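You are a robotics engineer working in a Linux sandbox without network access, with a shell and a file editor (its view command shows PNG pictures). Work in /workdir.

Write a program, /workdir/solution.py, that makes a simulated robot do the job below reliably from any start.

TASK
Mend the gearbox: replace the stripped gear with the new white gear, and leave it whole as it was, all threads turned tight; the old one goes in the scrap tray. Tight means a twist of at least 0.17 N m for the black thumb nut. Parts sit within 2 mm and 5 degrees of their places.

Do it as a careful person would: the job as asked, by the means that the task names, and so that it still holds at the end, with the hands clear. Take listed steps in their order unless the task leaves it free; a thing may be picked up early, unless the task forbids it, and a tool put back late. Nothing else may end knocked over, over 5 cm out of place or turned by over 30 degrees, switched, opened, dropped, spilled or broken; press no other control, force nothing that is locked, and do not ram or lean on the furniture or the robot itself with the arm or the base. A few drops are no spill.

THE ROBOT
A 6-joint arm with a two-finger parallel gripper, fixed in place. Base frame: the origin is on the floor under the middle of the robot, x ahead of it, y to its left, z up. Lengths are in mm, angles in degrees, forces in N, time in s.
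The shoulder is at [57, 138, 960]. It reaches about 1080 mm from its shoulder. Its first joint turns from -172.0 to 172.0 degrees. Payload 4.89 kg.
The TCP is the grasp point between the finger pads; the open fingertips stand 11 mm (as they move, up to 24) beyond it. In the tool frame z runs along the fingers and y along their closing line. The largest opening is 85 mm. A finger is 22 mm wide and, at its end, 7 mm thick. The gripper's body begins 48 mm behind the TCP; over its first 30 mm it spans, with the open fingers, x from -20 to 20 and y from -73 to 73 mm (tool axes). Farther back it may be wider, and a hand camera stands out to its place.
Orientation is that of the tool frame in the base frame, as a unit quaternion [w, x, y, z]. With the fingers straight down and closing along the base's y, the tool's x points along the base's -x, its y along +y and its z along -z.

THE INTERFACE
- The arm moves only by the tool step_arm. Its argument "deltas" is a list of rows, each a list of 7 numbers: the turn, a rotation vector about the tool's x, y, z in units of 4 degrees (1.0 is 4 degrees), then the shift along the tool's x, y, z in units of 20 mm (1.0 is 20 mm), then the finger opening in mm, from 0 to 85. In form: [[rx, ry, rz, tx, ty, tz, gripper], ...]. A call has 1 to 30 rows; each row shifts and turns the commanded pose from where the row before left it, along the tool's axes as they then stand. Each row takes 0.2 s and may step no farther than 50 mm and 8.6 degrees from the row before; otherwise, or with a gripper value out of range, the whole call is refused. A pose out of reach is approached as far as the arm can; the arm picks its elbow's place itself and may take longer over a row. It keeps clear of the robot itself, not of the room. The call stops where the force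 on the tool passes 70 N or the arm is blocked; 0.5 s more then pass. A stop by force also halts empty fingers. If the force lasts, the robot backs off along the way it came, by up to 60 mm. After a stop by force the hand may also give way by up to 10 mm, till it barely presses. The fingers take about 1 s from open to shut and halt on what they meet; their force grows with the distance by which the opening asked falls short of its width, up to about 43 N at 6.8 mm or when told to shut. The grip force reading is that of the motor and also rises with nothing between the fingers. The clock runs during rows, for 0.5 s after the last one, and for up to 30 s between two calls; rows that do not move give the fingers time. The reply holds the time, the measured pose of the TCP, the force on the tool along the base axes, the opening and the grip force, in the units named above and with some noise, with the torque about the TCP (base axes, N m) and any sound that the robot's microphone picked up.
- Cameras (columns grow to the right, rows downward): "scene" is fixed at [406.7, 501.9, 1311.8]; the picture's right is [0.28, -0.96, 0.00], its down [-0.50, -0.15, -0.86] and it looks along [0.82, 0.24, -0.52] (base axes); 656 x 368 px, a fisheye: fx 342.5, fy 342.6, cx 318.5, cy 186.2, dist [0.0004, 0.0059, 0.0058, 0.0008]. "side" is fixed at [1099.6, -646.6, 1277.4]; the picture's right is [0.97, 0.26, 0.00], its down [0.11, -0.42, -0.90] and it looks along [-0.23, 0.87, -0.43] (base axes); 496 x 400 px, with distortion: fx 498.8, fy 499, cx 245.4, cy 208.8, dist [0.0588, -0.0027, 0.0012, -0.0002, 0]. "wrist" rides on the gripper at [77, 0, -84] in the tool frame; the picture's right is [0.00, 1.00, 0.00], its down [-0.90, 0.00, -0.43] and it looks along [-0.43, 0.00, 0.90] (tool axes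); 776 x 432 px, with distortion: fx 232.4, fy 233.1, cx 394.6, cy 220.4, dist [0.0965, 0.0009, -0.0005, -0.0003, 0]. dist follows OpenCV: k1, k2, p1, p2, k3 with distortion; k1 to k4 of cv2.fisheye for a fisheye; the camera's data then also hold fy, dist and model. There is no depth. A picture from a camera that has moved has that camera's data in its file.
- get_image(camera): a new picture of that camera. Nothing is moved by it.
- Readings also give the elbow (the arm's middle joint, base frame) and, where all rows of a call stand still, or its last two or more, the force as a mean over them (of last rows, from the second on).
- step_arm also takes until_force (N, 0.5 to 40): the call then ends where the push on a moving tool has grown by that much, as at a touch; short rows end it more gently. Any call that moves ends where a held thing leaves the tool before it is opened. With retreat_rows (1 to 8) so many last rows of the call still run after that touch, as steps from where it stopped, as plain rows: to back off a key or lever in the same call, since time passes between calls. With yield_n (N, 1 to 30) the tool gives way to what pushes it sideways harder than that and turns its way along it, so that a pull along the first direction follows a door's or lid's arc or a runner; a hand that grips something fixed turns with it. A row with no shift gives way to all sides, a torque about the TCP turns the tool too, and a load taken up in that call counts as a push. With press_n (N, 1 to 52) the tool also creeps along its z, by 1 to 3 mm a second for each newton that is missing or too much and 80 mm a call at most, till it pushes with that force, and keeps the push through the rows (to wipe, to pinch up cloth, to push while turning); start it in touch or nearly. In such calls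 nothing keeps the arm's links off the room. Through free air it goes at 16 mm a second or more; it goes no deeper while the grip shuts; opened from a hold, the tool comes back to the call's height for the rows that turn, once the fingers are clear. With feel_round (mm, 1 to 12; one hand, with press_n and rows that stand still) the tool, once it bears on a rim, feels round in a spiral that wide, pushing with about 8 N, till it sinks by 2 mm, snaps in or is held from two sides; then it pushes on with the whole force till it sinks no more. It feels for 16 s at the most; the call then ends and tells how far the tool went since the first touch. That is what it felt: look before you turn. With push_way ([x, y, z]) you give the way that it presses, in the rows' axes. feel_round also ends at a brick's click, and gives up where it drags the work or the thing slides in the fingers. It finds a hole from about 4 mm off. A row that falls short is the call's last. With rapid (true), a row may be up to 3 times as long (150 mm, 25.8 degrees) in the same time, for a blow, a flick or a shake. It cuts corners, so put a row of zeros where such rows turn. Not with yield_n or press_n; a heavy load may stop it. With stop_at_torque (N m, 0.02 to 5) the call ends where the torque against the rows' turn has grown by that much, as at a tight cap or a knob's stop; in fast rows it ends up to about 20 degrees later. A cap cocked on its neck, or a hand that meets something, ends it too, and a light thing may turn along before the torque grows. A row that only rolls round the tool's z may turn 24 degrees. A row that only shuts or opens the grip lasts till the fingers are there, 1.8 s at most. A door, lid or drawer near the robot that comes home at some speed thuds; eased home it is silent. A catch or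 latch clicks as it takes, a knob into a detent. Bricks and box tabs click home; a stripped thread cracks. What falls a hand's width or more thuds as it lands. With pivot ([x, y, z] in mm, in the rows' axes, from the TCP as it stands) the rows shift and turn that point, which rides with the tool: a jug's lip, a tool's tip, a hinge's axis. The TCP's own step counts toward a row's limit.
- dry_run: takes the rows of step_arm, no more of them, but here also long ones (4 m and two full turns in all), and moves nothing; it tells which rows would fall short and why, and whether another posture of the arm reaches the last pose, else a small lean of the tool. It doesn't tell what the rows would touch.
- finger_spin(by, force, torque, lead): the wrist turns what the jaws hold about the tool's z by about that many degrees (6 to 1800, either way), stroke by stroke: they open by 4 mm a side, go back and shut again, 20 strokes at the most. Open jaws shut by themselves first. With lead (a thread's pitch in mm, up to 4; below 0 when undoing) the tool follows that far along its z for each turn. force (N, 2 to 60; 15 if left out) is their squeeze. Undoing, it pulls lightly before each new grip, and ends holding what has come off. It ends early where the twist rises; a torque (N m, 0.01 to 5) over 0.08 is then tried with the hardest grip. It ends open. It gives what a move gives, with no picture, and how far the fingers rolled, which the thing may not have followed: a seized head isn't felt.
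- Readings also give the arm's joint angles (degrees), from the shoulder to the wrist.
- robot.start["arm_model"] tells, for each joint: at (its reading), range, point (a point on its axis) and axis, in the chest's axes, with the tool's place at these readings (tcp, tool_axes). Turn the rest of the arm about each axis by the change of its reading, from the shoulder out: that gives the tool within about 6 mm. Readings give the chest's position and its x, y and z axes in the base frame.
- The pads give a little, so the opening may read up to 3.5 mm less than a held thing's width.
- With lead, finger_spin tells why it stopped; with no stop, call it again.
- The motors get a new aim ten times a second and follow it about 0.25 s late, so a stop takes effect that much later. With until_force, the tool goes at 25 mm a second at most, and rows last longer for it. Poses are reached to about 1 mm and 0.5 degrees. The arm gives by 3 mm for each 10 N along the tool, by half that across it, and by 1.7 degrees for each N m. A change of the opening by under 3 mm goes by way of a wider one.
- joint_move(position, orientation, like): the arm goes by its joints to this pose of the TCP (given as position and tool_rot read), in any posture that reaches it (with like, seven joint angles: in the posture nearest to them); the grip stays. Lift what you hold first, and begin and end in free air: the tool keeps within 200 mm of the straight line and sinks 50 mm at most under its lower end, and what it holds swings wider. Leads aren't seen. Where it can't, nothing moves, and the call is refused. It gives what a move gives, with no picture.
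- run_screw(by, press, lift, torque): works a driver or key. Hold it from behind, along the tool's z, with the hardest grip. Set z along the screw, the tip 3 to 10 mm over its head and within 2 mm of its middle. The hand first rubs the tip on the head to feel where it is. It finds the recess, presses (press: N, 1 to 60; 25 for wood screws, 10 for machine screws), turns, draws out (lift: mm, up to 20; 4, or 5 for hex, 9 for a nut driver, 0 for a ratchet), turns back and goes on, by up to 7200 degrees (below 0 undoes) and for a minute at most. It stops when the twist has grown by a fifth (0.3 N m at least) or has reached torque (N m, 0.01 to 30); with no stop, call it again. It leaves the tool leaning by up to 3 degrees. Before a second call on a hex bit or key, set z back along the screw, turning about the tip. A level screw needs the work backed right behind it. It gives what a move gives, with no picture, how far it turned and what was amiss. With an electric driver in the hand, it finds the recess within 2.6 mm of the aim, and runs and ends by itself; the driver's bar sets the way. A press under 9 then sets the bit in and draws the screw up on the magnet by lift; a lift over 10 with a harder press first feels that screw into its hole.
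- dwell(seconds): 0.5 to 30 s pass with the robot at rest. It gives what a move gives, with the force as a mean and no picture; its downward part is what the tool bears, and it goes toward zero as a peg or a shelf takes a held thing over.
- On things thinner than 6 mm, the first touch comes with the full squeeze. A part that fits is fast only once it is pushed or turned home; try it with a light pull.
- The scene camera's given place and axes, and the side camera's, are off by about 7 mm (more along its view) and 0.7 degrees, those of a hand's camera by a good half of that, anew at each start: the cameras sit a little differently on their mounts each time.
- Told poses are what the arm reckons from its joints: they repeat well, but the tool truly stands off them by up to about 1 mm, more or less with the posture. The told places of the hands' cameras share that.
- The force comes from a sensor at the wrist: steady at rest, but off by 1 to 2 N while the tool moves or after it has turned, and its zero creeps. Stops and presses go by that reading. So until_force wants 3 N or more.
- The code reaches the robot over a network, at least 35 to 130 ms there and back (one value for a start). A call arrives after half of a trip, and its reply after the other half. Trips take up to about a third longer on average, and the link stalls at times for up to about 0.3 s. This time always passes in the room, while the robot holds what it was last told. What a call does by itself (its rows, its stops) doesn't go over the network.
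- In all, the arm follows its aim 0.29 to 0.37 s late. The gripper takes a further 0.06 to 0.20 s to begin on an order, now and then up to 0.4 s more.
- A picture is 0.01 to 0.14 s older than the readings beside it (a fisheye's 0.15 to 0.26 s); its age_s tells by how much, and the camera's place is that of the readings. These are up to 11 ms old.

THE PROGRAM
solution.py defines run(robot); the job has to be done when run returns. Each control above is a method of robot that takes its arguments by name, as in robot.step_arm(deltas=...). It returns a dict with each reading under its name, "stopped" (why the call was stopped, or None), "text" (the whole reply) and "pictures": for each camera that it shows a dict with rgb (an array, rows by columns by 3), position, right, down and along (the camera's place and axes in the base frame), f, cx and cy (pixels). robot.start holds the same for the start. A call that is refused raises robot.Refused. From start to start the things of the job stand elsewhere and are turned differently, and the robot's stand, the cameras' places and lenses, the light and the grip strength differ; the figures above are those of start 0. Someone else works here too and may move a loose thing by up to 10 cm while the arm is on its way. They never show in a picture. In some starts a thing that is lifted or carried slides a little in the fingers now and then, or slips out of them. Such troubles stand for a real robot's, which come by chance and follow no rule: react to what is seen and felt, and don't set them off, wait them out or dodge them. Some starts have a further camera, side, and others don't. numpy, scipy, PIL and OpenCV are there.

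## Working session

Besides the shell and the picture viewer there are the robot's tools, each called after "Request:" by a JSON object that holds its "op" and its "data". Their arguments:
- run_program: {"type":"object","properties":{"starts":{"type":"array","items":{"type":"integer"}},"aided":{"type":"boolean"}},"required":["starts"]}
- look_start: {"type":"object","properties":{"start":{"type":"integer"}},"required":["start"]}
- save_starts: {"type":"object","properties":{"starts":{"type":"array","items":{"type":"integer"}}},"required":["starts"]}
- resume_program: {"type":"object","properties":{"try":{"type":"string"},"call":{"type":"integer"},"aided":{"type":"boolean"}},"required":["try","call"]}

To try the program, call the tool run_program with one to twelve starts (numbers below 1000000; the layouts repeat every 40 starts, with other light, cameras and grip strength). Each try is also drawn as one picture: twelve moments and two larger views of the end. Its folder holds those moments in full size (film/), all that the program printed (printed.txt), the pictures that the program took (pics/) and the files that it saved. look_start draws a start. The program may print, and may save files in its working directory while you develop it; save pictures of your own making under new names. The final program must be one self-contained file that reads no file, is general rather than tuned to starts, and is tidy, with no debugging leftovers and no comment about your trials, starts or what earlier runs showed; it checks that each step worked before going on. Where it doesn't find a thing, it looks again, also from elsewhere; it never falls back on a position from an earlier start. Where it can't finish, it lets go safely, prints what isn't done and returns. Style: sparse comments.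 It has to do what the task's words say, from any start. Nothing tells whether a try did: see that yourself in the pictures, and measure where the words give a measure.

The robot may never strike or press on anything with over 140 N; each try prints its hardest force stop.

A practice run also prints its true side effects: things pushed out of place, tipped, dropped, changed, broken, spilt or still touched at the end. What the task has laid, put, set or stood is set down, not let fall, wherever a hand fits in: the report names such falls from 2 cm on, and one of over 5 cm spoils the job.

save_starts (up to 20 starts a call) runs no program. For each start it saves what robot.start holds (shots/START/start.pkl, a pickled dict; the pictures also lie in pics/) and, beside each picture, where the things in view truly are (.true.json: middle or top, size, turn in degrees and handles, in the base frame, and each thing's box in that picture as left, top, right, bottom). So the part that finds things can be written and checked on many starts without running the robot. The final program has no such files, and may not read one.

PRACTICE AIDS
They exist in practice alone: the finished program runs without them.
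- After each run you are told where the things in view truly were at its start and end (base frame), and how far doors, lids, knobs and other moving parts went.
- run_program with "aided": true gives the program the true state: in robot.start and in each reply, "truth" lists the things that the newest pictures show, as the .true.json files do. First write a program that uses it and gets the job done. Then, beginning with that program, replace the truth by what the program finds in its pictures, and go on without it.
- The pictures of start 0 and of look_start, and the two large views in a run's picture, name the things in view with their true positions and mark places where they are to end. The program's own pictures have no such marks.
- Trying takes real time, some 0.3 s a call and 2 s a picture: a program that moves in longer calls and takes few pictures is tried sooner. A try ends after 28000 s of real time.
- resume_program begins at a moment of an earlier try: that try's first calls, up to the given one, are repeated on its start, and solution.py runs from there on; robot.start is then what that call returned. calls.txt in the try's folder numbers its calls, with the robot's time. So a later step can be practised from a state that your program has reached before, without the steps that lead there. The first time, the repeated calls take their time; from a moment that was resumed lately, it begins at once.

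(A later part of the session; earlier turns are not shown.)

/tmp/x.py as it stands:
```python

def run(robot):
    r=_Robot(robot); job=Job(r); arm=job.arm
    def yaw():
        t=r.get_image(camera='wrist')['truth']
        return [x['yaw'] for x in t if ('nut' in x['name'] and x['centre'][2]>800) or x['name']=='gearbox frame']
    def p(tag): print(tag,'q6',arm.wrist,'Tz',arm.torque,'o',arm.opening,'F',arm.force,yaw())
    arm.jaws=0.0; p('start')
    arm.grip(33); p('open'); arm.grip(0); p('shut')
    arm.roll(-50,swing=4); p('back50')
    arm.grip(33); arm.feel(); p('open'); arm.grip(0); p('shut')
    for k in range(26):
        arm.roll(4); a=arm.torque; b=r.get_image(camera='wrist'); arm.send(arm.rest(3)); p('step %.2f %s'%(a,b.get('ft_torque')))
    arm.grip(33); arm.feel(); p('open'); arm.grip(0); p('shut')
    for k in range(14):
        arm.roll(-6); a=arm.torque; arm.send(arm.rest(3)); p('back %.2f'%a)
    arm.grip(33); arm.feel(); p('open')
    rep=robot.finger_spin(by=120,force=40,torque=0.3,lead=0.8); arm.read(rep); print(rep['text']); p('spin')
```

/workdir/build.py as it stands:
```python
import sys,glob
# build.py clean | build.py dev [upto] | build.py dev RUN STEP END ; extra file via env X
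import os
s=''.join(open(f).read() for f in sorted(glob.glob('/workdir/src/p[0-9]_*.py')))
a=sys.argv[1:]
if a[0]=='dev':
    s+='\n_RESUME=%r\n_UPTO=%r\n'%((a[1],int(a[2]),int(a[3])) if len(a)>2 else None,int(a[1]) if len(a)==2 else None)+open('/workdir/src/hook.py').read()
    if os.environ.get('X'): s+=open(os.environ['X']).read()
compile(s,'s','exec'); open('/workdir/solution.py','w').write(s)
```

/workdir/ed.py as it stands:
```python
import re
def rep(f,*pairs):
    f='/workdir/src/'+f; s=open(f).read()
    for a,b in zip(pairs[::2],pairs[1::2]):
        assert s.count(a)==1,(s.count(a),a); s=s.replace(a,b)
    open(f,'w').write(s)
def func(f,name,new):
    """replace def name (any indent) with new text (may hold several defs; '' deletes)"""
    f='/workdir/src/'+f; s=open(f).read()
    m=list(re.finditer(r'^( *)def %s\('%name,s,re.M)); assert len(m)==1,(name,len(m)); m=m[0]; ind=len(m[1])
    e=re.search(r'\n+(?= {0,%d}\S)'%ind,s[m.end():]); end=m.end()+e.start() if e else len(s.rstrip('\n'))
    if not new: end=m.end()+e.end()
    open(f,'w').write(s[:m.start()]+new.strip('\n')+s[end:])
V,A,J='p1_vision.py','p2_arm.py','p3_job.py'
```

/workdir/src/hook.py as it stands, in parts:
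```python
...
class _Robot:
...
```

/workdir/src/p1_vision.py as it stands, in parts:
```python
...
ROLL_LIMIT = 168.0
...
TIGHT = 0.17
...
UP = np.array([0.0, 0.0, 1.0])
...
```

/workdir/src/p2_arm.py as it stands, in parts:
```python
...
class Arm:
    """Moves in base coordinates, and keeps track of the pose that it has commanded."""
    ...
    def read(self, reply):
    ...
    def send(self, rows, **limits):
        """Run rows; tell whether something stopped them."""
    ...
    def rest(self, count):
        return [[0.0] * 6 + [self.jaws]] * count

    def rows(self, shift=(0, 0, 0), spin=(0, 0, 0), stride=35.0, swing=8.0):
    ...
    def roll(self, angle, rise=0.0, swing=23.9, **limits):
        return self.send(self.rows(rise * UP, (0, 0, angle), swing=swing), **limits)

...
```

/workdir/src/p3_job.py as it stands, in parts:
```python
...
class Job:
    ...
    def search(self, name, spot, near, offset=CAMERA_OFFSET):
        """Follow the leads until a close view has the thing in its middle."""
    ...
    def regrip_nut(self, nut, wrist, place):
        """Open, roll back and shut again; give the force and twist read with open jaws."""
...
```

```bash
cd /workdir && sed -i 's/job=Job(r); arm=job.arm/arm=Arm(r)/' /tmp/x.py && X=/tmp/x.py python build.py dev && ls runs | tail -5
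```

```text
019_start45
019_start46
019_start47
020_start42
021_start42
```

Request:
{"op": "resume_program", "data": {"try": "019_start42", "call": 384, "aided": true}}

```text
start 42: the program ran to its end; ended at 796 s after 168 calls; force stops 0; side effects: none; picture: runs/022_start42/film.png
truly, at the start (base frame, mm): gearbox frame middle [771.0, 470.0, 788.0], turned -61.0 degrees; gearbox cover middle [771.0, 470.0, 824.0], turned -61.0 degrees; white gear middle [591.0, 590.0, 768.0], turned 117.0 degrees; blue gear middle [776.0, 460.0, 805.0], turned -61.0 degrees; green gear middle [793.0, 430.0, 809.0], turned -61.0 degrees; black thumb nut middle [730.0, 545.0, 826.0], turned -61.0 degrees; black thumb nut middle [812.0, 395.0, 826.0], turned -61.0 degrees; stripped gear middle [762.0, 491.0, 801.0], turned -61.0 degrees; tray scrap top [774.0, 222.0, 754.0], turned -47.0 degrees; scrap tray middle [774.0, 222.0, 760.0], turned -47.0 degrees
truly, at the end (base frame, mm): gearbox frame middle [772.0, 470.0, 788.0], turned -61.0 degrees; gearbox cover middle [772.0, 470.0, 824.0], turned -61.0 degrees; white gear middle [761.0, 491.0, 801.0], turned 12.0 degrees; blue gear middle [777.0, 460.0, 805.0], turned -64.0 degrees; green gear middle [794.0, 430.0, 809.0], turned -43.0 degrees; black thumb nut middle [652.0, 485.0, 756.0], turned -57.0 degrees; black thumb nut middle [813.0, 396.0, 826.0], turned 90.0 degrees; stripped gear middle [777.0, 220.0, 768.0], turned -90.0 degrees; tray scrap top [774.0, 222.0, 754.0], turned -47.0 degrees; white rook middle [919.0, 489.0, 770.0], turned -53.0 degrees; white knight middle [908.0, 500.0, 770.0], turned 49.0 degrees; white king middle [886.0, 522.0, 773.0], turned -45.0 degrees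; wooden piece tray middle [952.0, 366.0, 757.0], turned -41.0 degrees; white queen middle [875.0, 533.0, 772.0], turned -33.0 degrees; white pawn middle [930.0, 500.0, 768.0], turned -17.0 degrees; white bishop middle [865.0, 544.0, 771.0], turned -16.0 degrees
3] [-61.0, 79.0]
step 0.34 None q6 21.7 Tz 0.18 o 23.8 F [-1.47  0.53  1.51] [-61.0, 75.0]
step 0.40 None q6 25.7 Tz 0.14 o 23.8 F [-2.08  0.43  1.85] [-61.0, 72.0]
step 0.41 None q6 29.4 Tz 0.18 o 23.8 F [-2.1   0.61  1.66] [-61.0, 69.0]
step 0.32 None q6 33.7 Tz 0.13 o 23.8 F [-1.27  0.04  2.01] [-61.0, 68.0]
step 0.33 None q6 37.7 Tz 0.18 o 24.1 F [-3.88 -1.17  2.38] [-61.0, 67.0]
step 0.30 None q6 41.6 Tz 0.11 o 24.1 F [-2.03 -1.95  2.27] [-61.0, 67.0]
step 0.20 None q6 45.7 Tz 0.07 o 24.1 F [-5.57 -1.31  2.74] [-61.0, 67.0]
step 0.13 None q6 49.9 Tz 0.04 o 23.8 F [-5.06 -1.    2.74] [-61.0, 67.0]
step 0.08 None q6 53.9 Tz -0.07 o 23.8 F [-3.01  1.08  2.65] [-61.0, 67.0]
step 0.29 None q6 57.6 Tz 0.08 o 23.0 F [-3.63  1.38  2.72] [-61.0, 66.0]
open q6 57.6 Tz -0.04 o 33.1 F [-2.91  1.75  2.73] [-61.0, 66.0]
shut q6 57.7 Tz -0.02 o 23.0 F [-2.73  0.14  3.14] [-61.0, 66.0]
back -0.36 q6 52.1 Tz -0.12 o 23.8 F [-2.23 -0.6   3.15] [-61.0, 68.0]
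back -0.34 q6 46.2 Tz -0.12 o 23.8 F [-2.41  1.12  2.88] [-61.0, 74.0]
back -0.33 q6 40.1 Tz -0.07 o 23.8 F [-2.09  1.55  2.53] [-61.0, 80.0]
back -0.31 q6 34.0 Tz -0.16 o 23.8 F [-1.71  0.97  2.12] [-61.0, 86.0]
back -0.26 q6 28.0 Tz -0.09 o 23.8 F [-1.61  0.59  1.91] [-61.0, 92.0]
back -0.18 q6 21.8 Tz -0.05 o 23.8 F [-1.37  0.7   1.89] [-61.0, 98.0]
back -0.17 q6 15.8 Tz -0.04 o 23.8 F [-1.15  0.8   1.33] [-61.0, 105.0]
back -0.09 q6 9.9 Tz -0.03 o 23.8 F [-1.1   0.43  0.99] [-61.0, 111.0]
back -0.07 q6 3.8 Tz -0.01 o 23.0 F [-0.86 -0.02  0.51] [-61.0, 117.0]
back -0.06 q6 -2.0 Tz 0.0 o 23.0 F [-0.61  0.15  0.18] [-61.0, 123.0]
back -0.05 q6 -8.0 Tz -0.01 o 23.0 F [-0.37 -0.43 -0.09] [-61.0, 129.0]
back -0.03 q6 -14.0 Tz -0.03 o 23.0 F [-0.29 -0.66 -0.43] [-61.0, 135.0]
back 0.00 q6 -19.9 Tz 0.0 o 23.0 F [-0.22 -0.48 -0.54] [-61.0, 141.0]
back -0.02 q6 -25.9 Tz -0.02 o 23.0 F [-0.83 -1.13 -0.52] [-61.0, 147.0]
open q6 -26.0 Tz -0.02 o 33.1 F [ 0.38 -0.6  -0.79] [-61.0, 147.0]
time_s: 796.2
position: [812.9, 395.9, 847.4]
tool_rot: [0.002, -0.138, 0.99, 0.0]
contact_force: [-0.5, 0.0, 0.6]
mean force: [-0.58, 0.26, 0.48]
ft_torque: [0.0, -0.07, 0.0]
opening: 35.3
grasp_force: 0.0
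joint angles: [18.7, 57.8, 0.0, 46.6, 104.6, 90.0, 2.8]
elbow: [398.1, 122.0, 1187.1]
chest position: [-0.0, 0.1, 960.1]
chest axes: [[1.0, 0.0, 0.0], [0.0, 1.0, 0.0], [0.0, 0.0, 1.0]]
fingers rolled: 39.0
strokes: 2
stopped: the twist at the wrist rose to the torque asked for
spin q6 2.8 Tz 0.0 o 35.3 F [-0.58  0.26  0.48] [-61.0, 90.0]
```

```bash
cd /workdir && head -34 runs/022_start42/printed.txt
```

```text
start q6 4.2 Tz -0.07 o 23.0 F [ 0.  -0.6  0.3] [-61.0, 92.0]
open q6 4.2 Tz -0.02 o 33.1 F [-0.59  0.18  0.74] [-61.0, 93.0]
shut q6 4.1 Tz 0.02 o 23.0 F [-0.73  0.16  0.88] [-61.0, 93.0]
back50 q6 -46.2 Tz -0.02 o 23.0 F [ 2.4 -2.4 -1.9] [-61.0, 141.0]
open q6 -46.2 Tz 0.0 o 33.1 F [ 1.16 -1.37 -1.66] [-61.0, 141.0]
shut q6 -46.2 Tz -0.01 o 23.0 F [ 1.23 -1.34 -1.41] [-61.0, 141.0]
step 0.04 None q6 -42.5 Tz 0.02 o 23.0 F [ 0.64 -0.88 -1.38] [-61.0, 137.0]
step 0.05 None q6 -38.4 Tz 0.03 o 23.0 F [ 1.24 -0.81 -1.17] [-61.0, 133.0]
step 0.06 None q6 -34.1 Tz 0.03 o 23.0 F [ 0.91 -0.91 -1.11] [-61.0, 129.0]
step 0.03 None q6 -30.2 Tz 0.02 o 23.0 F [ 0.81 -0.46 -0.69] [-61.0, 125.0]
step 0.05 None q6 -26.3 Tz 0.03 o 23.0 F [ 0.67 -0.51 -0.84] [-61.0, 121.0]
step 0.06 None q6 -22.1 Tz 0.02 o 23.0 F [ 0.42 -0.45 -0.36] [-61.0, 117.0]
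step 0.09 None q6 -18.2 Tz 0.01 o 23.0 F [ 0.31 -0.39 -0.38] [-61.0, 113.0]
step 0.14 None q6 -14.0 Tz 0.03 o 23.0 F [ 0.1  -0.22 -0.19] [-61.0, 109.0]
step 0.13 None q6 -10.2 Tz 0.03 o 23.0 F [-0.28  0.06  0.02] [-61.0, 105.0]
step 0.10 None q6 -6.2 Tz 0.06 o 23.0 F [-0.23 -0.05  0.16] [-61.0, 101.0]
step 0.18 None q6 -2.2 Tz 0.05 o 23.0 F [-0.35  0.05  0.37] [-61.0, 97.0]
step 0.23 None q6 1.7 Tz 0.04 o 23.0 F [-0.5   0.05  0.66] [-61.0, 94.0]
step 0.26 None q6 5.6 Tz 0.09 o 23.0 F [-0.76  0.26  0.99] [-61.0, 90.0]
step 0.24 None q6 9.5 Tz 0.13 o 23.0 F [-0.76  0.59  0.95] [-61.0, 86.0]
step 0.23 None q6 13.5 Tz 0.12 o 23.0 F [-0.95  0.73  1.06] [-61.0, 82.0]
step 0.33 None q6 17.6 Tz 0.09 o 23.0 F [-1.53  0.1   1.33] [-61.0, 79.0]
step 0.34 None q6 21.7 Tz 0.18 o 23.8 F [-1.47  0.53  1.51] [-61.0, 75.0]
step 0.40 None q6 25.7 Tz 0.14 o 23.8 F [-2.08  0.43  1.85] [-61.0, 72.0]
step 0.41 None q6 29.4 Tz 0.18 o 23.8 F [-2.1   0.61  1.66] [-61.0, 69.0]
step 0.32 None q6 33.7 Tz 0.13 o 23.8 F [-1.27  0.04  2.01] [-61.0, 68.0]
step 0.33 None q6 37.7 Tz 0.18 o 24.1 F [-3.88 -1.17  2.38] [-61.0, 67.0]
step 0.30 None q6 41.6 Tz 0.11 o 24.1 F [-2.03 -1.95  2.27] [-61.0, 67.0]
step 0.20 None q6 45.7 Tz 0.07 o 24.1 F [-5.57 -1.31  2.74] [-61.0, 67.0]
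step 0.13 None q6 49.9 Tz 0.04 o 23.8 F [-5.06 -1.    2.74] [-61.0, 67.0]
step 0.08 None q6 53.9 Tz -0.07 o 23.8 F [-3.01  1.08  2.65] [-61.0, 67.0]
step 0.29 None q6 57.6 Tz 0.08 o 23.0 F [-3.63  1.38  2.72] [-61.0, 66.0]
open q6 57.6 Tz -0.04 o 33.1 F [-2.91  1.75  2.73] [-61.0, 66.0]
shut q6 57.7 Tz -0.02 o 23.0 F [-2.73  0.14  3.14] [-61.0, 66.0]
```

```bash
cd /workdir && grep -n "unscrew" runs/019_start42/log.txt | head -3; awk '/> unscrew/{c++} c==1' runs/019_start42/log.txt | head -8 | cut -c1-170
```

```text
116:34 50 > unscrew left thumb nut
201:90 171 > unscrew right thumb nut
34 50 > unscrew left thumb nut
35 51       . grip 1 (730.60 544.90 847.20) q6 -167.90 F [-0.13, 0.2, -0.19] T [-0.05, 0.03, 0.01] o 33.10 0.20  
36 55       . regrip_nut 16 (730.40 544.80 846.80) q6 167.80 F [-9.0, 6.9, 9.4] T [-0.93, -1.25, -0.09] o 33.10 0.00  
37 56       . grip 1 (730.40 544.90 846.90) q6 167.80 F [-9.31, 7.01, 9.29] T [-0.81, -1.23, -0.08] o 23.00 43.80  
38 61       . roll 15 (730.10 545.00 847.40) q6 -168.10 F [-0.8, -0.1, -0.5] T [0.03, -0.02, 0.02] o 23.00 43.30  
39 64       . grip 1 (730.40 545.10 847.90) q6 -168.10 F [-0.24, -0.11, -0.77] T [0.0, 0.02, 0.0] o 33.10 0.10  
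40 67       . regrip_nut 16 (730.50 545.00 847.60) q6 168.10 F [-9.1, 6.5, 8.9] T [-0.87, -1.27, -0.09] o 33.10 0.10  
41 69       . grip 1 (730.30 545.30 847.80) q6 168.00 F [-9.46, 7.17, 9.3] T [-0.83, -1.22, -0.09] o 23.80 43.50  
```

```bash
cd /workdir && cat > /tmp/x.py <<'EOF'

def run(robot):
    r=_Robot(robot); arm=Arm(r)
    def yaw():
        t=r.get_image(camera='wrist')['truth']
        return [x['yaw'] for x in t if ('nut' in x['name'] and x['centre'][2]>800) or x['name']=='gearbox frame']
    def p(tag): print(tag,'q6',arm.wrist,'Tz',arm.torque,'o',arm.opening,yaw())
    arm.jaws=0.0; p('start')
    for k in range(14):
        arm.roll(-4); p('back')
EOF
X=/tmp/x.py python build.py dev
```

```text
(no output)
```

Request:
{"op": "resume_program", "data": {"try": "019_start42", "call": 37, "aided": true}}

```text
start 42: the program ran to its end; ended at 69 s after 29 calls; force stops 0; side effects: gb nut0 is still touched; picture: runs/023_start42/film.png
truly, at the start (base frame, mm): gearbox frame middle [771.0, 470.0, 788.0], turned -61.0 degrees; gearbox cover middle [771.0, 470.0, 824.0], turned -61.0 degrees; white gear middle [591.0, 590.0, 768.0], turned 117.0 degrees; blue gear middle [776.0, 460.0, 805.0], turned -61.0 degrees; green gear middle [793.0, 430.0, 809.0], turned -61.0 degrees; black thumb nut middle [730.0, 545.0, 826.0], turned -61.0 degrees; black thumb nut middle [812.0, 395.0, 826.0], turned -61.0 degrees; stripped gear middle [762.0, 491.0, 801.0], turned -61.0 degrees; tray scrap top [774.0, 222.0, 754.0], turned -47.0 degrees; scrap tray middle [774.0, 222.0, 760.0], turned -47.0 degrees
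truly, at the end (base frame, mm): gearbox frame middle [771.0, 470.0, 788.0], turned -61.0 degrees; gearbox cover middle [771.0, 470.0, 824.0], turned -61.0 degrees; white gear middle [591.0, 590.0, 768.0], turned 117.0 degrees; blue gear middle [776.0, 460.0, 805.0], turned -61.0 degrees; green gear middle [793.0, 430.0, 809.0], turned -61.0 degrees; black thumb nut middle [730.0, 545.0, 827.0], turned -5.0 degrees; black thumb nut middle [812.0, 395.0, 826.0], turned -61.0 degrees; stripped gear middle [762.0, 491.0, 801.0], turned -61.0 degrees; tray scrap top [774.0, 222.0, 754.0], turned -47.0 degrees; white rook middle [843.0, 565.0, 770.0], turned -16.0 degrees; white knight middle [853.0, 554.0, 770.0], turned 59.0 degrees; white pawn middle [853.0, 577.0, 768.0], turned -52.0 degrees; white bishop middle [865.0, 544.0, 771.0], turned -16.0 degrees; white pawn middle [865.0, 566.0, 768.0], turned -46.0 degrees; white queen middle [875.0, 533.0, 772.0], turned -33.0 degrees; white pawn middle [876.0, 555.0, 768.0], turned -19.0 degrees
truly, parts that move: carton lid turns from 0 (shut) to 150 (open) degrees: -0 at the start, -0 to -0 on the way, -0 at the end
start q6 167.8 Tz -0.08 o 23.0 [-61.0, -61.0, -61.0]
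back q6 164.0 Tz -0.13 o 23.0 [-61.0, -58.0, -61.0]
back q6 160.0 Tz -0.13 o 23.0 [-61.0, -54.0, -61.0]
back q6 155.9 Tz -0.12 o 23.0 [-61.0, -50.0, -61.0]
back q6 152.1 Tz -0.13 o 23.0 [-61.0, -46.0, -61.0]
back q6 147.8 Tz -0.08 o 23.0 [-61.0, -41.0, -61.0]
back q6 143.9 Tz -0.12 o 23.0 [-61.0, -37.0, -61.0]
back q6 140.0 Tz -0.11 o 23.0 [-61.0, -34.0, -61.0]
back q6 136.1 Tz -0.09 o 23.0 [-61.0, -30.0, -61.0]
back q6 131.9 Tz -0.1 o 23.0 [-61.0, -25.0, -61.0]
back q6 127.9 Tz -0.11 o 23.0 [-61.0, -21.0, -61.0]
back q6 123.8 Tz -0.08 o 23.0 [-61.0, -17.0, -61.0]
back q6 119.9 Tz -0.11 o 23.0 [-61.0, -13.0, -61.0]
back q6 116.0 Tz -0.11 o 23.0 [-61.0, -10.0, -61.0]
back q6 111.9 Tz -0.1 o 23.0 [-61.0, -5.0, -61.0]
```

```bash
cd /workdir && cat > /tmp/e.py <<'EOF'
import sys; sys.path.insert(0,'/workdir')
from ed import *
func(A,'feel','''
    def feel(self, rise=0.0):
        """Rise a little and give the steady upward force and twist on the hand."""
        self.send(self.rows(rise * UP) + self.rest(4))
        return np.array([self.force[2], self.torque])
''')
func(J,'twist_tight','''
    def twist_tight(self, nut, place, drag):
        """Turn by little steps until three in a row take well over the twist asked for."""
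        arm = self.arm
        wrist = arm.wrist
        _, unloaded = self.regrip_nut(nut, min(wrist, 80), place)
        twists = []
        for _ in range(20):
            arm.roll(4)
            twists.append(arm.torque - unloaded - drag * (arm.wrist - wrist) / (2 * ROLL_LIMIT))
            if sum(twists[-3:]) / 3 > 1.5 * TIGHT:
                return True
        return False
''')
EOF
python /tmp/e.py && python build.py dev && cat > tight.py <<'EOF'
import sys,glob,re
for d in sorted(glob.glob('/workdir/runs/%s_start*'%sys.argv[1])):
    L=open(d+'/log.txt').read().split('\n')
    for i,l in enumerate(L):
        if '= twist_tight' in l:
            seq=[];j=i-1
            while ' . roll 1 ' in L[j]: seq.append(L[j]); j-=1
            tz=lambda l:float(re.search(r'T \[.*?, .*?, (.*?)\]',l)[1])
            o=lambda l:re.search(r' o (\S+) (\S+)',l)
            u=tz(L[j-2])
            print(d[-9:],l[-5:],'grip',o(L[j])[2],o(L[j])[1],o(seq[0])[1],' '.join('%d'%round(100*(tz(x)-u)) for x in seq[::-1]))
EOF
```

```text
(no output)
```

Request:
{"op": "run_program", "data": {"starts": [48,49,50,51,52,53,54,55,56,57,58,59]}}

```text
start 48: the program ran to its end; ended at 486 s after 266 calls; force stops 0; side effects: none; picture: runs/024_start48/film.png
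truly, at the start (base frame, mm): gearbox frame middle [740.0, 540.0, 788.0], turned -51.0 degrees; gearbox cover middle [740.0, 540.0, 824.0], turned -51.0 degrees; white gear middle [512.0, 767.0, 768.0], turned -117.0 degrees; blue gear middle [747.0, 531.0, 805.0], turned -51.0 degrees; green gear middle [768.0, 505.0, 809.0], turned -51.0 degrees; black thumb nut middle [686.0, 606.0, 826.0], turned -51.0 degrees; black thumb nut middle [793.0, 474.0, 826.0], turned -51.0 degrees; stripped gear middle [726.0, 559.0, 801.0], turned -51.0 degrees; tray scrap top [819.0, 353.0, 754.0], turned -40.0 degrees
truly, at the end (base frame, mm): gearbox frame middle [739.0, 540.0, 788.0], turned -51.0 degrees; gearbox cover middle [597.0, 523.0, 757.0], turned -36.0 degrees; white gear middle [725.0, 558.0, 801.0], turned 129.0 degrees; blue gear middle [507.0, 676.0, 764.0], turned -51.0 degrees; green gear middle [366.0, 762.0, 756.0], turned -96.0 degrees; black thumb nut middle [584.0, 606.0, 756.0], turned -98.0 degrees; black thumb nut middle [709.0, 421.0, 756.0], turned -39.0 degrees; stripped gear middle [821.0, 356.0, 768.0], turned -15.0 degrees; tray scrap top [819.0, 353.0, 754.0], turned -40.0 degrees; spares tray middle [515.0, 714.0, 754.0], turned -47.0 degrees
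truly, parts that move: clock lever turns from -4 (shut) to 4 (open) degrees: 3.5 at the start, 3.5 to 3.5 on the way, 3.5 at the end; far chessboard half turns from 180 (shut) to 0 (open) degrees: -0 at the start, -0 to -0 on the way, -0 at the end; carton lid turns from 0 (shut) to 150 (open) degrees: -0 at the start, -0 to -0 on the way, -0 at the end; clock plus one minute key slides from 0 (shut) to 2 (open) mm: -0 at the start, -0 to -0 on the way, -0 at the end; clock reset key slides from 0 (shut) to 2 (open) mm: -0 at the start, -0 to -0 on the way, -0 at the end
265 Stuck the blue gear is nowhere in sight@search:857 (blue gear)
Stopped: the blue gear is nowhere in sight. Not done: fit the blue gear; fit the green gear; fit the cover; fit the right thumb nut; fit the left thumb nut; check the finished work
end 266 485.8

start 49: the program ran to its end; ended at 849 s after 474 calls; force stops 0; side effects: none; picture: runs/024_start49/film.png
truly, at the start (base frame, mm): gearbox frame middle [627.0, 447.0, 788.0], turned -43.0 degrees; gearbox cover middle [627.0, 447.0, 824.0], turned -43.0 degrees; white gear middle [422.0, 681.0, 768.0], turned -146.0 degrees; blue gear middle [635.0, 439.0, 805.0], turned -43.0 degrees; green gear middle [660.0, 416.0, 809.0], turned -43.0 degrees; black thumb nut middle [565.0, 505.0, 826.0], turned -43.0 degrees; black thumb nut middle [689.0, 389.0, 826.0], turned -43.0 degrees; stripped gear middle [611.0, 464.0, 801.0], turned -43.0 degrees; tray scrap top [697.0, 242.0, 754.0], turned -42.0 degrees; spares tray middle [421.0, 636.0, 754.0], turned -47.0 degrees
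truly, at the end (base frame, mm): gearbox frame middle [626.0, 447.0, 788.0], turned -43.0 degrees; gearbox cover middle [627.0, 447.0, 824.0], turned -44.0 degrees; white gear middle [610.0, 463.0, 801.0], turned 136.0 degrees; blue gear middle [634.0, 439.0, 805.0], turned 136.0 degrees; green gear middle [660.0, 416.0, 809.0], turned -43.0 degrees; black thumb nut middle [565.0, 505.0, 826.0], turned 90.0 degrees; black thumb nut middle [688.0, 389.0, 826.0], turned 108.0 degrees; stripped gear middle [700.0, 245.0, 768.0], turned -30.0 degrees; tray scrap top [697.0, 242.0, 754.0], turned -42.0 degrees; white queen middle [769.0, 569.0, 772.0], turned -33.0 degrees; white knight middle [747.0, 589.0, 770.0], turned 59.0 degrees; white bishop middle [759.0, 579.0, 771.0], turned -16.0 degrees; white rook middle [737.0, 601.0, 770.0], turned -16.0 degrees; white king middle [780.0, 557.0, 773.0], turned -45.0 degrees; white bishop middle [791.0, 546.0, 771.0], turned -19.0 degrees; white knight middle [802.0, 535.0, 770.0], turned 49.0 degrees
truly, parts that move: carton lid turns from 0 (shut) to 150 (open) degrees: -0 at the start, -0 to -0 on the way, -0 at the end; clock start and pause key slides from 0 (shut) to 2 (open) mm: -0 at the start, -0 to -0 on the way, -0 at the end; clock lever turns from -4 (shut) to 4 (open) degrees: 3.5 at the start, 3.5 to 3.5 on the way, 3.5 at the end; far chessboard half turns from 180 (shut) to 0 (open) degrees: -0 at the start, -0 to -0 on the way, -0 at the end
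end 474 849.2

start 50: the program ran to its end; ended at 869 s after 487 calls; force stops 0; side effects: none; picture: runs/024_start50/film.png
truly, at the start (base frame, mm): gearbox frame middle [716.0, 414.0, 788.0], turned -5.0 degrees; gearbox cover middle [716.0, 414.0, 824.0], turned -5.0 degrees; white gear middle [496.0, 557.0, 768.0], turned -93.0 degrees; blue gear middle [728.0, 413.0, 805.0], turned -5.0 degrees; green gear middle [762.0, 410.0, 809.0], turned -5.0 degrees; black thumb nut middle [632.0, 422.0, 826.0], turned -5.0 degrees; black thumb nut middle [801.0, 406.0, 826.0], turned -5.0 degrees; stripped gear middle [694.0, 418.0, 801.0], turned -5.0 degrees; tray scrap top [825.0, 214.0, 754.0], turned -46.0 degrees
truly, at the end (base frame, mm): gearbox frame middle [716.0, 415.0, 788.0], turned -5.0 degrees; gearbox cover middle [716.0, 414.0, 824.0], turned -5.0 degrees; white gear middle [693.0, 417.0, 801.0], turned -5.0 degrees; blue gear middle [727.0, 413.0, 805.0], turned -5.0 degrees; green gear middle [761.0, 410.0, 809.0], turned -21.0 degrees; black thumb nut middle [631.0, 422.0, 826.0], turned 130.0 degrees; black thumb nut middle [800.0, 407.0, 826.0], turned 125.0 degrees; stripped gear middle [826.0, 216.0, 768.0], turned -15.0 degrees; tray scrap top [825.0, 214.0, 754.0], turned -46.0 degrees; white rook middle [843.0, 566.0, 770.0], turned -16.0 degrees; white bishop middle [864.0, 544.0, 771.0], turned -16.0 degrees; white queen middle [875.0, 534.0, 772.0], turned -33.0 degrees; white king middle [886.0, 522.0, 773.0], turned -45.0 degrees; white bishop middle [897.0, 511.0, 771.0], turned -19.0 degrees; white pawn middle [887.0, 544.0, 768.0], turned -67.0 degrees; white knight middle [908.0, 500.0, 770.0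], turned 49.0 degrees
truly, parts that move: carton lid turns from 0 (shut) to 150 (open) degrees: -0 at the start, -0 to -0 on the way, -0 at the end; far chessboard half turns from 180 (shut) to 0 (open) degrees: -0 at the start, -0 to -0 on the way, -0 at the end; clock lever turns from -4 (shut) to 4 (open) degrees: 3.5 at the start, 3.5 to 3.5 on the way, 3.5 at the end
end 487 869.0

start 51: the program ran to its end; ended at 822 s after 462 calls; force stops 0; side effects: none; picture: runs/024_start51/film.png
truly, at the start (base frame, mm): gearbox frame middle [749.0, 361.0, 788.0], turned -31.0 degrees; gearbox cover middle [749.0, 361.0, 824.0], turned -31.0 degrees; white gear middle [541.0, 498.0, 768.0], turned -158.0 degrees; blue gear middle [759.0, 356.0, 805.0], turned -31.0 degrees; green gear middle [788.0, 338.0, 809.0], turned -31.0 degrees; black thumb nut middle [676.0, 405.0, 826.0], turned -31.0 degrees; black thumb nut middle [822.0, 318.0, 826.0], turned -31.0 degrees; stripped gear middle [730.0, 375.0, 801.0], turned -31.0 degrees; tray scrap top [837.0, 164.0, 754.0], turned -51.0 degrees
truly, at the end (base frame, mm): gearbox frame middle [749.0, 362.0, 788.0], turned -31.0 degrees; gearbox cover middle [750.0, 362.0, 824.0], turned -31.0 degrees; white gear middle [729.0, 374.0, 801.0], turned 149.0 degrees; blue gear middle [759.0, 356.0, 805.0], turned -31.0 degrees; green gear middle [788.0, 338.0, 809.0], turned 104.0 degrees; black thumb nut middle [676.0, 406.0, 826.0], turned 117.0 degrees; black thumb nut middle [822.0, 318.0, 826.0], turned -14.0 degrees; stripped gear middle [837.0, 165.0, 768.0], turned 15.0 degrees; tray scrap top [837.0, 164.0, 754.0], turned -51.0 degrees; white knight middle [853.0, 483.0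, 770.0], turned 59.0 degrees; white rook middle [843.0, 495.0, 770.0], turned -16.0 degrees; white bishop middle [865.0, 473.0, 771.0], turned -16.0 degrees; white queen middle [875.0, 463.0, 772.0], turned -33.0 degrees; white king middle [886.0, 451.0, 773.0], turned -45.0 degrees; white bishop middle [897.0, 440.0, 771.0], turned -19.0 degrees; white pawn middle [865.0, 495.0, 768.0], turned -46.0 degrees
truly, parts that move: carton lid turns from 0 (shut) to 150 (open) degrees: -0 at the start, -0 to -0 on the way, -0 at the end
end 462 822.2

start 52: the program ran to its end; ended at 839 s after 499 calls; force stops 0; side effects: none; picture: runs/024_start52/film.png
truly, at the start (base frame, mm): gearbox frame middle [591.0, 456.0, 788.0], turned -70.0 degrees; gearbox cover middle [591.0, 456.0, 824.0], turned -70.0 degrees; white gear middle [485.0, 608.0, 768.0], turned 125.0 degrees; blue gear middle [595.0, 446.0, 805.0], turned -70.0 degrees; green gear middle [607.0, 414.0, 809.0], turned -70.0 degrees; black thumb nut middle [562.0, 536.0, 826.0], turned -70.0 degrees; black thumb nut middle [620.0, 377.0, 826.0], turned -70.0 degrees; stripped gear middle [585.0, 479.0, 801.0], turned -70.0 degrees; tray scrap top [738.0, 270.0, 754.0], turned 48.0 degrees; scrap tray middle [738.0, 270.0, 760.0], turned 48.0 degrees; gearbox leaflet middle [948.0, 69.0, 883.0], turned -47.0 degrees
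truly, at the end (base frame, mm): gearbox frame middle [590.0, 456.0, 788.0], turned -70.0 degrees; gearbox cover middle [590.0, 456.0, 824.0], turned -70.0 degrees; white gear middle [582.0, 478.0, 801.0], turned -25.0 degrees; blue gear middle [594.0, 446.0, 805.0], turned -73.0 degrees; green gear middle [605.0, 414.0, 809.0], turned 96.0 degrees; black thumb nut middle [561.0, 536.0, 826.0], turned 92.0 degrees; black thumb nut middle [619.0, 377.0, 826.0], turned -166.0 degrees; stripped gear middle [738.0, 271.0, 768.0], turned 15.0 degrees; tray scrap top [738.0, 270.0, 754.0], turned 48.0 degrees; white knight middle [747.0, 590.0, 770.0], turned 59.0 degrees; white rook middle [737.0, 601.0, 770.0], turned -16.0 degrees; white bishop middle [758.0, 580.0, 771.0], turned -16.0 degrees; white queen middle [769.0, 569.0, 772.0], turned -33.0 degrees; white king middle [780.0, 558.0, 773.0], turned -45.0 degrees; white bishop middle [791.0, 547.0, 771.0], turned -19.0 degrees; white knight middle [802.0, 536.0, 770.0], turned 49.0 degrees
truly, parts that move: carton lid turns from 0 (shut) to 150 (open) degrees: -0 at the start, -0 to -0 on the way, -0 at the end; clock start and pause key slides from 0 (shut) to 2 (open) mm: -0 at the start, -0 to -0 on the way, -0 at the end; clock lever turns from -4 (shut) to 4 (open) degrees: 3.5 at the start, 3.5 to 3.5 on the way, 3.5 at the end
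149 Lost @take_out:1017 (cover)
end 499 839.0

start 53: the program ran to its end; ended at 368 s after 182 calls; force stops 0; side effects: none; picture: runs/024_start53/film.png
truly, at the start (base frame, mm): gearbox frame middle [660.0, 419.0, 788.0], turned -53.0 degrees; gearbox cover middle [660.0, 419.0, 824.0], turned -53.0 degrees; white gear middle [460.0, 662.0, 768.0], turned -96.0 degrees; blue gear middle [667.0, 410.0, 805.0], turned -53.0 degrees; green gear middle [688.0, 383.0, 809.0], turned -53.0 degrees; black thumb nut middle [609.0, 487.0, 826.0], turned -53.0 degrees; black thumb nut middle [712.0, 351.0, 826.0], turned -53.0 degrees; stripped gear middle [648.0, 439.0, 801.0], turned -53.0 degrees; tray scrap top [798.0, 256.0, 754.0], turned -50.0 degrees
truly, at the end (base frame, mm): gearbox frame middle [661.0, 420.0, 788.0], turned -53.0 degrees; gearbox cover middle [661.0, 420.0, 829.0], turned -52.0 degrees; white gear middle [460.0, 662.0, 768.0], turned -96.0 degrees; blue gear middle [668.0, 411.0, 805.0], turned -53.0 degrees; green gear middle [688.0, 383.0, 809.0], turned -53.0 degrees; black thumb nut middle [568.0, 553.0, 756.0], turned -115.0 degrees; black thumb nut middle [789.0, 435.0, 756.0], turned -143.0 degrees; stripped gear middle [649.0, 439.0, 801.0], turned -53.0 degrees; spares tray middle [502.0, 655.0, 754.0], turned -46.0 degrees; mug middle [424.0, 934.0, 797.0], turned 155.0 degrees
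truly, parts that move: carton lid turns from 0 (shut) to 150 (open) degrees: -0 at the start, -0 to -0 on the way, -0 at the end; clock start and pause key slides from 0 (shut) to 2 (open) mm: -0 at the start, -0 to -0 on the way, -0 at the end
145 Lost @park:1103 (cover)
181 Stuck the cover is nowhere in sight@search:857 (cover)
Stopped: the cover is nowhere in sight. Not done: take off the cover; take off the green gear; take off the blue gear; scrap the stripped gear; fit the white gear; fit the blue gear; fit the green gear; fit the cover; fit the right thumb nut; fit the left thumb nut; check the finished work
end 182 367.6

start 54: the program ran to its end; ended at 865 s after 486 calls; force stops 0; side effects: none; picture: runs/024_start54/film.png
truly, at the start (base frame, mm): gearbox frame middle [751.0, 504.0, 788.0], turned -39.0 degrees; gearbox cover middle [751.0, 504.0, 824.0], turned -39.0 degrees; white gear middle [612.0, 454.0, 764.0], turned 128.0 degrees; blue gear middle [759.0, 497.0, 805.0], turned -39.0 degrees; green gear middle [786.0, 476.0, 809.0], turned -39.0 degrees; black thumb nut middle [685.0, 558.0, 826.0], turned -39.0 degrees; black thumb nut middle [817.0, 451.0, 826.0], turned -39.0 degrees; stripped gear middle [734.0, 521.0, 801.0], turned -39.0 degrees; tray scrap top [822.0, 285.0, 754.0], turned -46.0 degrees; scrap tray middle [822.0, 285.0, 760.0], turned -46.0 degrees
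truly, at the end (base frame, mm): gearbox frame middle [751.0, 505.0, 788.0], turned -39.0 degrees; gearbox cover middle [752.0, 505.0, 824.0], turned -39.0 degrees; white gear middle [734.0, 520.0, 801.0], turned 173.0 degrees; blue gear middle [760.0, 498.0, 805.0], turned -26.0 degrees; green gear middle [787.0, 476.0, 809.0], turned -28.0 degrees; black thumb nut middle [686.0, 559.0, 826.0], turned 106.0 degrees; black thumb nut middle [817.0, 451.0, 826.0], turned -41.0 degrees; stripped gear middle [823.0, 286.0, 768.0], turned -10.0 degrees; tray scrap top [822.0, 285.0, 754.0], turned -46.0 degrees; white knight middle [853.0, 625.0, 770.0], turned 59.0 degrees; white queen middle [875.0, 604.0, 772.0], turned -33.0 degrees; white rook middle [843.0, 636.0, 770.0], turned -16.0 degrees; white bishop middle [865.0, 615.0, 771.0], turned -16.0 degrees; white king middle [886.0, 593.0, 773.0], turned -45.0 degrees; white bishop middle [897.0, 582.0, 771.0], turned -19.0 degrees; white pawn middle [876.0, 626.0, 768.0], turned -19.0 degrees
truly, parts that move: carton lid turns from 0 (shut) to 150 (open) degrees: -0 at the start, -0 to -0 on the way, -0 at the end
end 486 864.8

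start 55: the program ran to its end; ended at 832 s after 481 calls; force stops 0; side effects: none; picture: runs/024_start55/film.png
truly, at the start (base frame, mm): gearbox frame middle [712.0, 549.0, 788.0], turned -24.0 degrees; gearbox cover middle [712.0, 549.0, 824.0], turned -24.0 degrees; white gear middle [492.0, 664.0, 768.0], turned 89.0 degrees; blue gear middle [722.0, 544.0, 805.0], turned -24.0 degrees; green gear middle [754.0, 531.0, 809.0], turned -24.0 degrees; black thumb nut middle [634.0, 583.0, 826.0], turned -24.0 degrees; black thumb nut middle [790.0, 515.0, 826.0], turned -24.0 degrees; stripped gear middle [691.0, 560.0, 801.0], turned -24.0 degrees; tray scrap top [728.0, 283.0, 754.0], turned -41.0 degrees
truly, at the end (base frame, mm): gearbox frame middle [711.0, 550.0, 788.0], turned -25.0 degrees; gearbox cover middle [711.0, 550.0, 824.0], turned -25.0 degrees; white gear middle [689.0, 559.0, 801.0], turned 155.0 degrees; blue gear middle [721.0, 545.0, 805.0], turned -24.0 degrees; green gear middle [752.0, 531.0, 809.0], turned -144.0 degrees; black thumb nut middle [634.0, 585.0, 826.0], turned 108.0 degrees; black thumb nut middle [788.0, 514.0, 826.0], turned 116.0 degrees; stripped gear middle [727.0, 281.0, 768.0], turned 121.0 degrees; tray scrap top [728.0, 283.0, 754.0], turned -41.0 degrees; white rook middle [772.0, 636.0, 770.0], turned -16.0 degrees; white knight middle [783.0, 625.0, 770.0], turned 59.0 degrees; white bishop middle [794.0, 615.0, 771.0], turned -16.0 degrees; white queen middle [804.0, 604.0, 772.0], turned -33.0 degrees; white pawn middle [782.0, 648.0, 768.0], turned -52.0 degrees; white pawn middle [794.0, 637.0, 768.0], turned -46.0 degrees; white king middle [816.0, 593.0, 773.0], turned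 -45.0 degrees
truly, parts that move: carton lid turns from 0 (shut) to 150 (open) degrees: -0 at the start, -0 to -0 on the way, -0 at the end; clock start and pause key slides from 0 (shut) to 2 (open) mm: -0 at the start, -0 to -0 on the way, -0 at the end; clock lever turns from -4 (shut) to 4 (open) degrees: 3.5 at the start, 3.5 to 3.5 on the way, 3.5 at the end; far chessboard half turns from 180 (shut) to 0 (open) degrees: -0 at the start, -0 to -0 on the way, -0 at the end
end 481 831.5

start 56: the program ran to its end; ended at 906 s after 518 calls; force stops 0; side effects: none; picture: runs/024_start56/film.png
truly, at the start (base frame, mm): gearbox frame middle [703.0, 479.0, 788.0], turned -44.0 degrees; gearbox cover middle [703.0, 479.0, 824.0], turned -44.0 degrees; white gear middle [817.0, 575.0, 764.0], turned 141.0 degrees; blue gear middle [711.0, 471.0, 805.0], turned -44.0 degrees; green gear middle [736.0, 447.0, 809.0], turned -44.0 degrees; black thumb nut middle [641.0, 537.0, 826.0], turned -44.0 degrees; black thumb nut middle [764.0, 420.0, 826.0], turned -44.0 degrees; stripped gear middle [687.0, 496.0, 801.0], turned -44.0 degrees; tray scrap top [904.0, 363.0, 754.0], turned -42.0 degrees
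truly, at the end (base frame, mm): gearbox frame middle [703.0, 478.0, 788.0], turned -44.0 degrees; gearbox cover middle [703.0, 478.0, 824.0], turned -44.0 degrees; white gear middle [686.0, 495.0, 801.0], turned 136.0 degrees; blue gear middle [711.0, 471.0, 805.0], turned 2.0 degrees; green gear middle [736.0, 447.0, 809.0], turned 114.0 degrees; black thumb nut middle [642.0, 537.0, 826.0], turned 116.0 degrees; black thumb nut middle [764.0, 419.0, 826.0], turned 122.0 degrees; stripped gear middle [887.0, 357.0, 768.0], turned 75.0 degrees; tray scrap top [904.0, 363.0, 754.0], turned -42.0 degrees; white knight middle [889.0, 660.0, 770.0], turned 59.0 degrees; white rook middle [878.0, 671.0, 770.0], turned -16.0 degrees; white bishop middle [900.0, 650.0, 771.0], turned -16.0 degrees; white queen middle [911.0, 639.0, 772.0], turned -33.0 degrees; white king middle [922.0, 628.0, 773.0], turned -45.0 degrees; white bishop middle [933.0, 617.0, 771.0], turned -19.0 degrees; scrap tray middle [904.0, 363.0, 760.0], turned -42.0 degrees
truly, parts that move: carton lid turns from 0 (shut) to 150 (open) degrees: -0 at the start, -0 to -0 on the way, -0 at the end; clock lever turns from -4 (shut) to 4 (open) degrees: 3.5 at the start, 3.5 to 3.5 on the way, 3.5 at the end
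220 Askew @pick_up:1071 (white gear)
289 Lost @pick_up:1065 (green gear)
end 518 906.1

start 57: the program ran to its end; ended at 838 s after 479 calls; force stops 0; side effects: none; picture: runs/024_start57/film.png
truly, at the start (base frame, mm): gearbox frame middle [640.0, 549.0, 788.0], turned -43.0 degrees; gearbox cover middle [640.0, 549.0, 824.0], turned -43.0 degrees; white gear middle [505.0, 505.0, 764.0], turned 4.0 degrees; blue gear middle [648.0, 541.0, 805.0], turned -43.0 degrees; green gear middle [673.0, 518.0, 809.0], turned -43.0 degrees; black thumb nut middle [578.0, 606.0, 826.0], turned -43.0 degrees; black thumb nut middle [702.0, 491.0, 826.0], turned -43.0 degrees; stripped gear middle [624.0, 566.0, 801.0], turned -43.0 degrees; tray scrap top [708.0, 332.0, 754.0], turned -47.0 degrees; scrap tray middle [708.0, 332.0, 760.0], turned -47.0 degrees
truly, at the end (base frame, mm): gearbox frame middle [640.0, 548.0, 788.0], turned -43.0 degrees; gearbox cover middle [640.0, 548.0, 824.0], turned -43.0 degrees; white gear middle [623.0, 564.0, 801.0], turned 34.0 degrees; blue gear middle [648.0, 541.0, 805.0], turned -46.0 degrees; green gear middle [673.0, 517.0, 809.0], turned -29.0 degrees; black thumb nut middle [578.0, 606.0, 826.0], turned 93.0 degrees; black thumb nut middle [702.0, 490.0, 826.0], turned -24.0 degrees; stripped gear middle [708.0, 332.0, 768.0], turned 105.0 degrees; tray scrap top [708.0, 332.0, 754.0], turned -47.0 degrees; white knight middle [747.0, 660.0, 770.0], turned 59.0 degrees; white rook middle [737.0, 672.0, 770.0], turned -16.0 degrees; white bishop middle [758.0, 650.0, 771.0], turned -16.0 degrees; white queen middle [769.0, 640.0, 772.0], turned -33.0 degrees; white king middle [780.0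, 628.0, 773.0], turned -45.0 degrees; white bishop middle [791.0, 617.0, 771.0], turned -19.0 degrees; white pawn middle [759.0, 672.0, 768.0], turned -46.0 degrees
truly, parts that move: carton lid turns from 0 (shut) to 150 (open) degrees: -0 at the start, -0 to -0 on the way, -0 at the end; clock start and pause key slides from 0 (shut) to 2 (open) mm: -0 at the start, -0 to -0 on the way, -0 at the end; clock lever turns from -4 (shut) to 4 (open) degrees: 3.5 at the start, 3.5 to 3.5 on the way, 3.5 at the end
end 479 837.6

start 58: the program ran to its end; ended at 567 s after 309 calls; force stops 0; side effects: none; picture: runs/024_start58/film.png
truly, at the start (base frame, mm): gearbox frame middle [717.0, 443.0, 788.0], turned -36.0 degrees; gearbox cover middle [717.0, 443.0, 824.0], turned -36.0 degrees; white gear middle [838.0, 498.0, 764.0], turned -119.0 degrees; blue gear middle [726.0, 436.0, 805.0], turned -36.0 degrees; green gear middle [754.0, 416.0, 809.0], turned -36.0 degrees; black thumb nut middle [648.0, 492.0, 826.0], turned -36.0 degrees; black thumb nut middle [786.0, 393.0, 826.0], turned -36.0 degrees; stripped gear middle [699.0, 458.0, 801.0], turned -36.0 degrees; tray scrap top [876.0, 320.0, 754.0], turned -58.0 degrees
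truly, at the end (base frame, mm): gearbox frame middle [717.0, 443.0, 788.0], turned -36.0 degrees; gearbox cover middle [418.0, 726.0, 757.0], turned -81.0 degrees; white gear middle [698.0, 456.0, 801.0], turned -7.0 degrees; blue gear middle [726.0, 436.0, 805.0], turned -33.0 degrees; green gear middle [592.0, 596.0, 760.0], turned -36.0 degrees; black thumb nut middle [481.0, 680.0, 756.0], turned -78.0 degrees; black thumb nut middle [720.0, 566.0, 756.0], turned -128.0 degrees; stripped gear middle [874.0, 320.0, 768.0], turned 90.0 degrees; tray scrap top [876.0, 320.0, 754.0], turned -58.0 degrees
truly, parts that move: clock start and pause key slides from 0 (shut) to 2 (open) mm: -0 at the start, -0 to -0 on the way, -0 at the end; carton lid turns from 0 (shut) to 150 (open) degrees: -0 at the start, -0 to -0 on the way, -0 at the end; clock lever turns from -4 (shut) to 4 (open) degrees: 3.5 at the start, 3.5 to 3.5 on the way, 3.5 at the end
215 Askew @pick_up:1071 (white gear)
308 Stuck the green gear is nowhere in sight@search:857 (green gear)
Stopped: the green gear is nowhere in sight. Not done: fit the green gear; fit the cover; fit the right thumb nut; fit the left thumb nut; check the finished work
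end 309 566.5

start 59: the program ran to its end; ended at 837 s after 488 calls; force stops 0; side effects: none; picture: runs/024_start59/film.png
truly, at the start (base frame, mm): gearbox frame middle [648.0, 371.0, 788.0], turned -80.0 degrees; gearbox cover middle [648.0, 371.0, 824.0], turned -80.0 degrees; white gear middle [487.0, 521.0, 768.0], turned 118.0 degrees; blue gear middle [650.0, 360.0, 805.0], turned -80.0 degrees; green gear middle [656.0, 326.0, 809.0], turned -80.0 degrees; black thumb nut middle [633.0, 455.0, 826.0], turned -80.0 degrees; black thumb nut middle [663.0, 287.0, 826.0], turned -80.0 degrees; stripped gear middle [646.0, 394.0, 801.0], turned -80.0 degrees; tray scrap top [785.0, 214.0, 754.0], turned -104.0 degrees; scrap tray middle [785.0, 214.0, 760.0], turned -104.0 degrees
truly, at the end (base frame, mm): gearbox frame middle [647.0, 370.0, 788.0], turned -80.0 degrees; gearbox cover middle [647.0, 370.0, 824.0], turned -80.0 degrees; white gear middle [643.0, 393.0, 801.0], turned 100.0 degrees; blue gear middle [650.0, 360.0, 805.0], turned 129.0 degrees; green gear middle [656.0, 326.0, 809.0], turned -62.0 degrees; black thumb nut middle [632.0, 454.0, 826.0], turned 70.0 degrees; black thumb nut middle [662.0, 287.0, 826.0], turned -137.0 degrees; stripped gear middle [784.0, 215.0, 768.0], turned 75.0 degrees; tray scrap top [785.0, 214.0, 754.0], turned -104.0 degrees; white knight middle [818.0, 519.0, 770.0], turned 59.0 degrees; white queen middle [840.0, 498.0, 772.0], turned -33.0 degrees; white bishop middle [829.0, 509.0, 771.0], turned -16.0 degrees; white king middle [851.0, 487.0, 773.0], turned -45.0 degrees; scrap tray middle [785.0, 214.0, 760.0], turned -104.0 degrees; white bishop middle [862.0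, 476.0, 771.0], turned -19.0 degrees; white knight middle [873.0, 465.0, 770.0], turned 49.0 degrees
truly, parts that move: carton lid turns from 0 (shut) to 150 (open) degrees: -0 at the start, -0 to -0 on the way, -0 at the end; far chessboard half turns from 180 (shut) to 0 (open) degrees: -0 at the start, -0 to -0 on the way, -0 at the end
end 488 836.8
```

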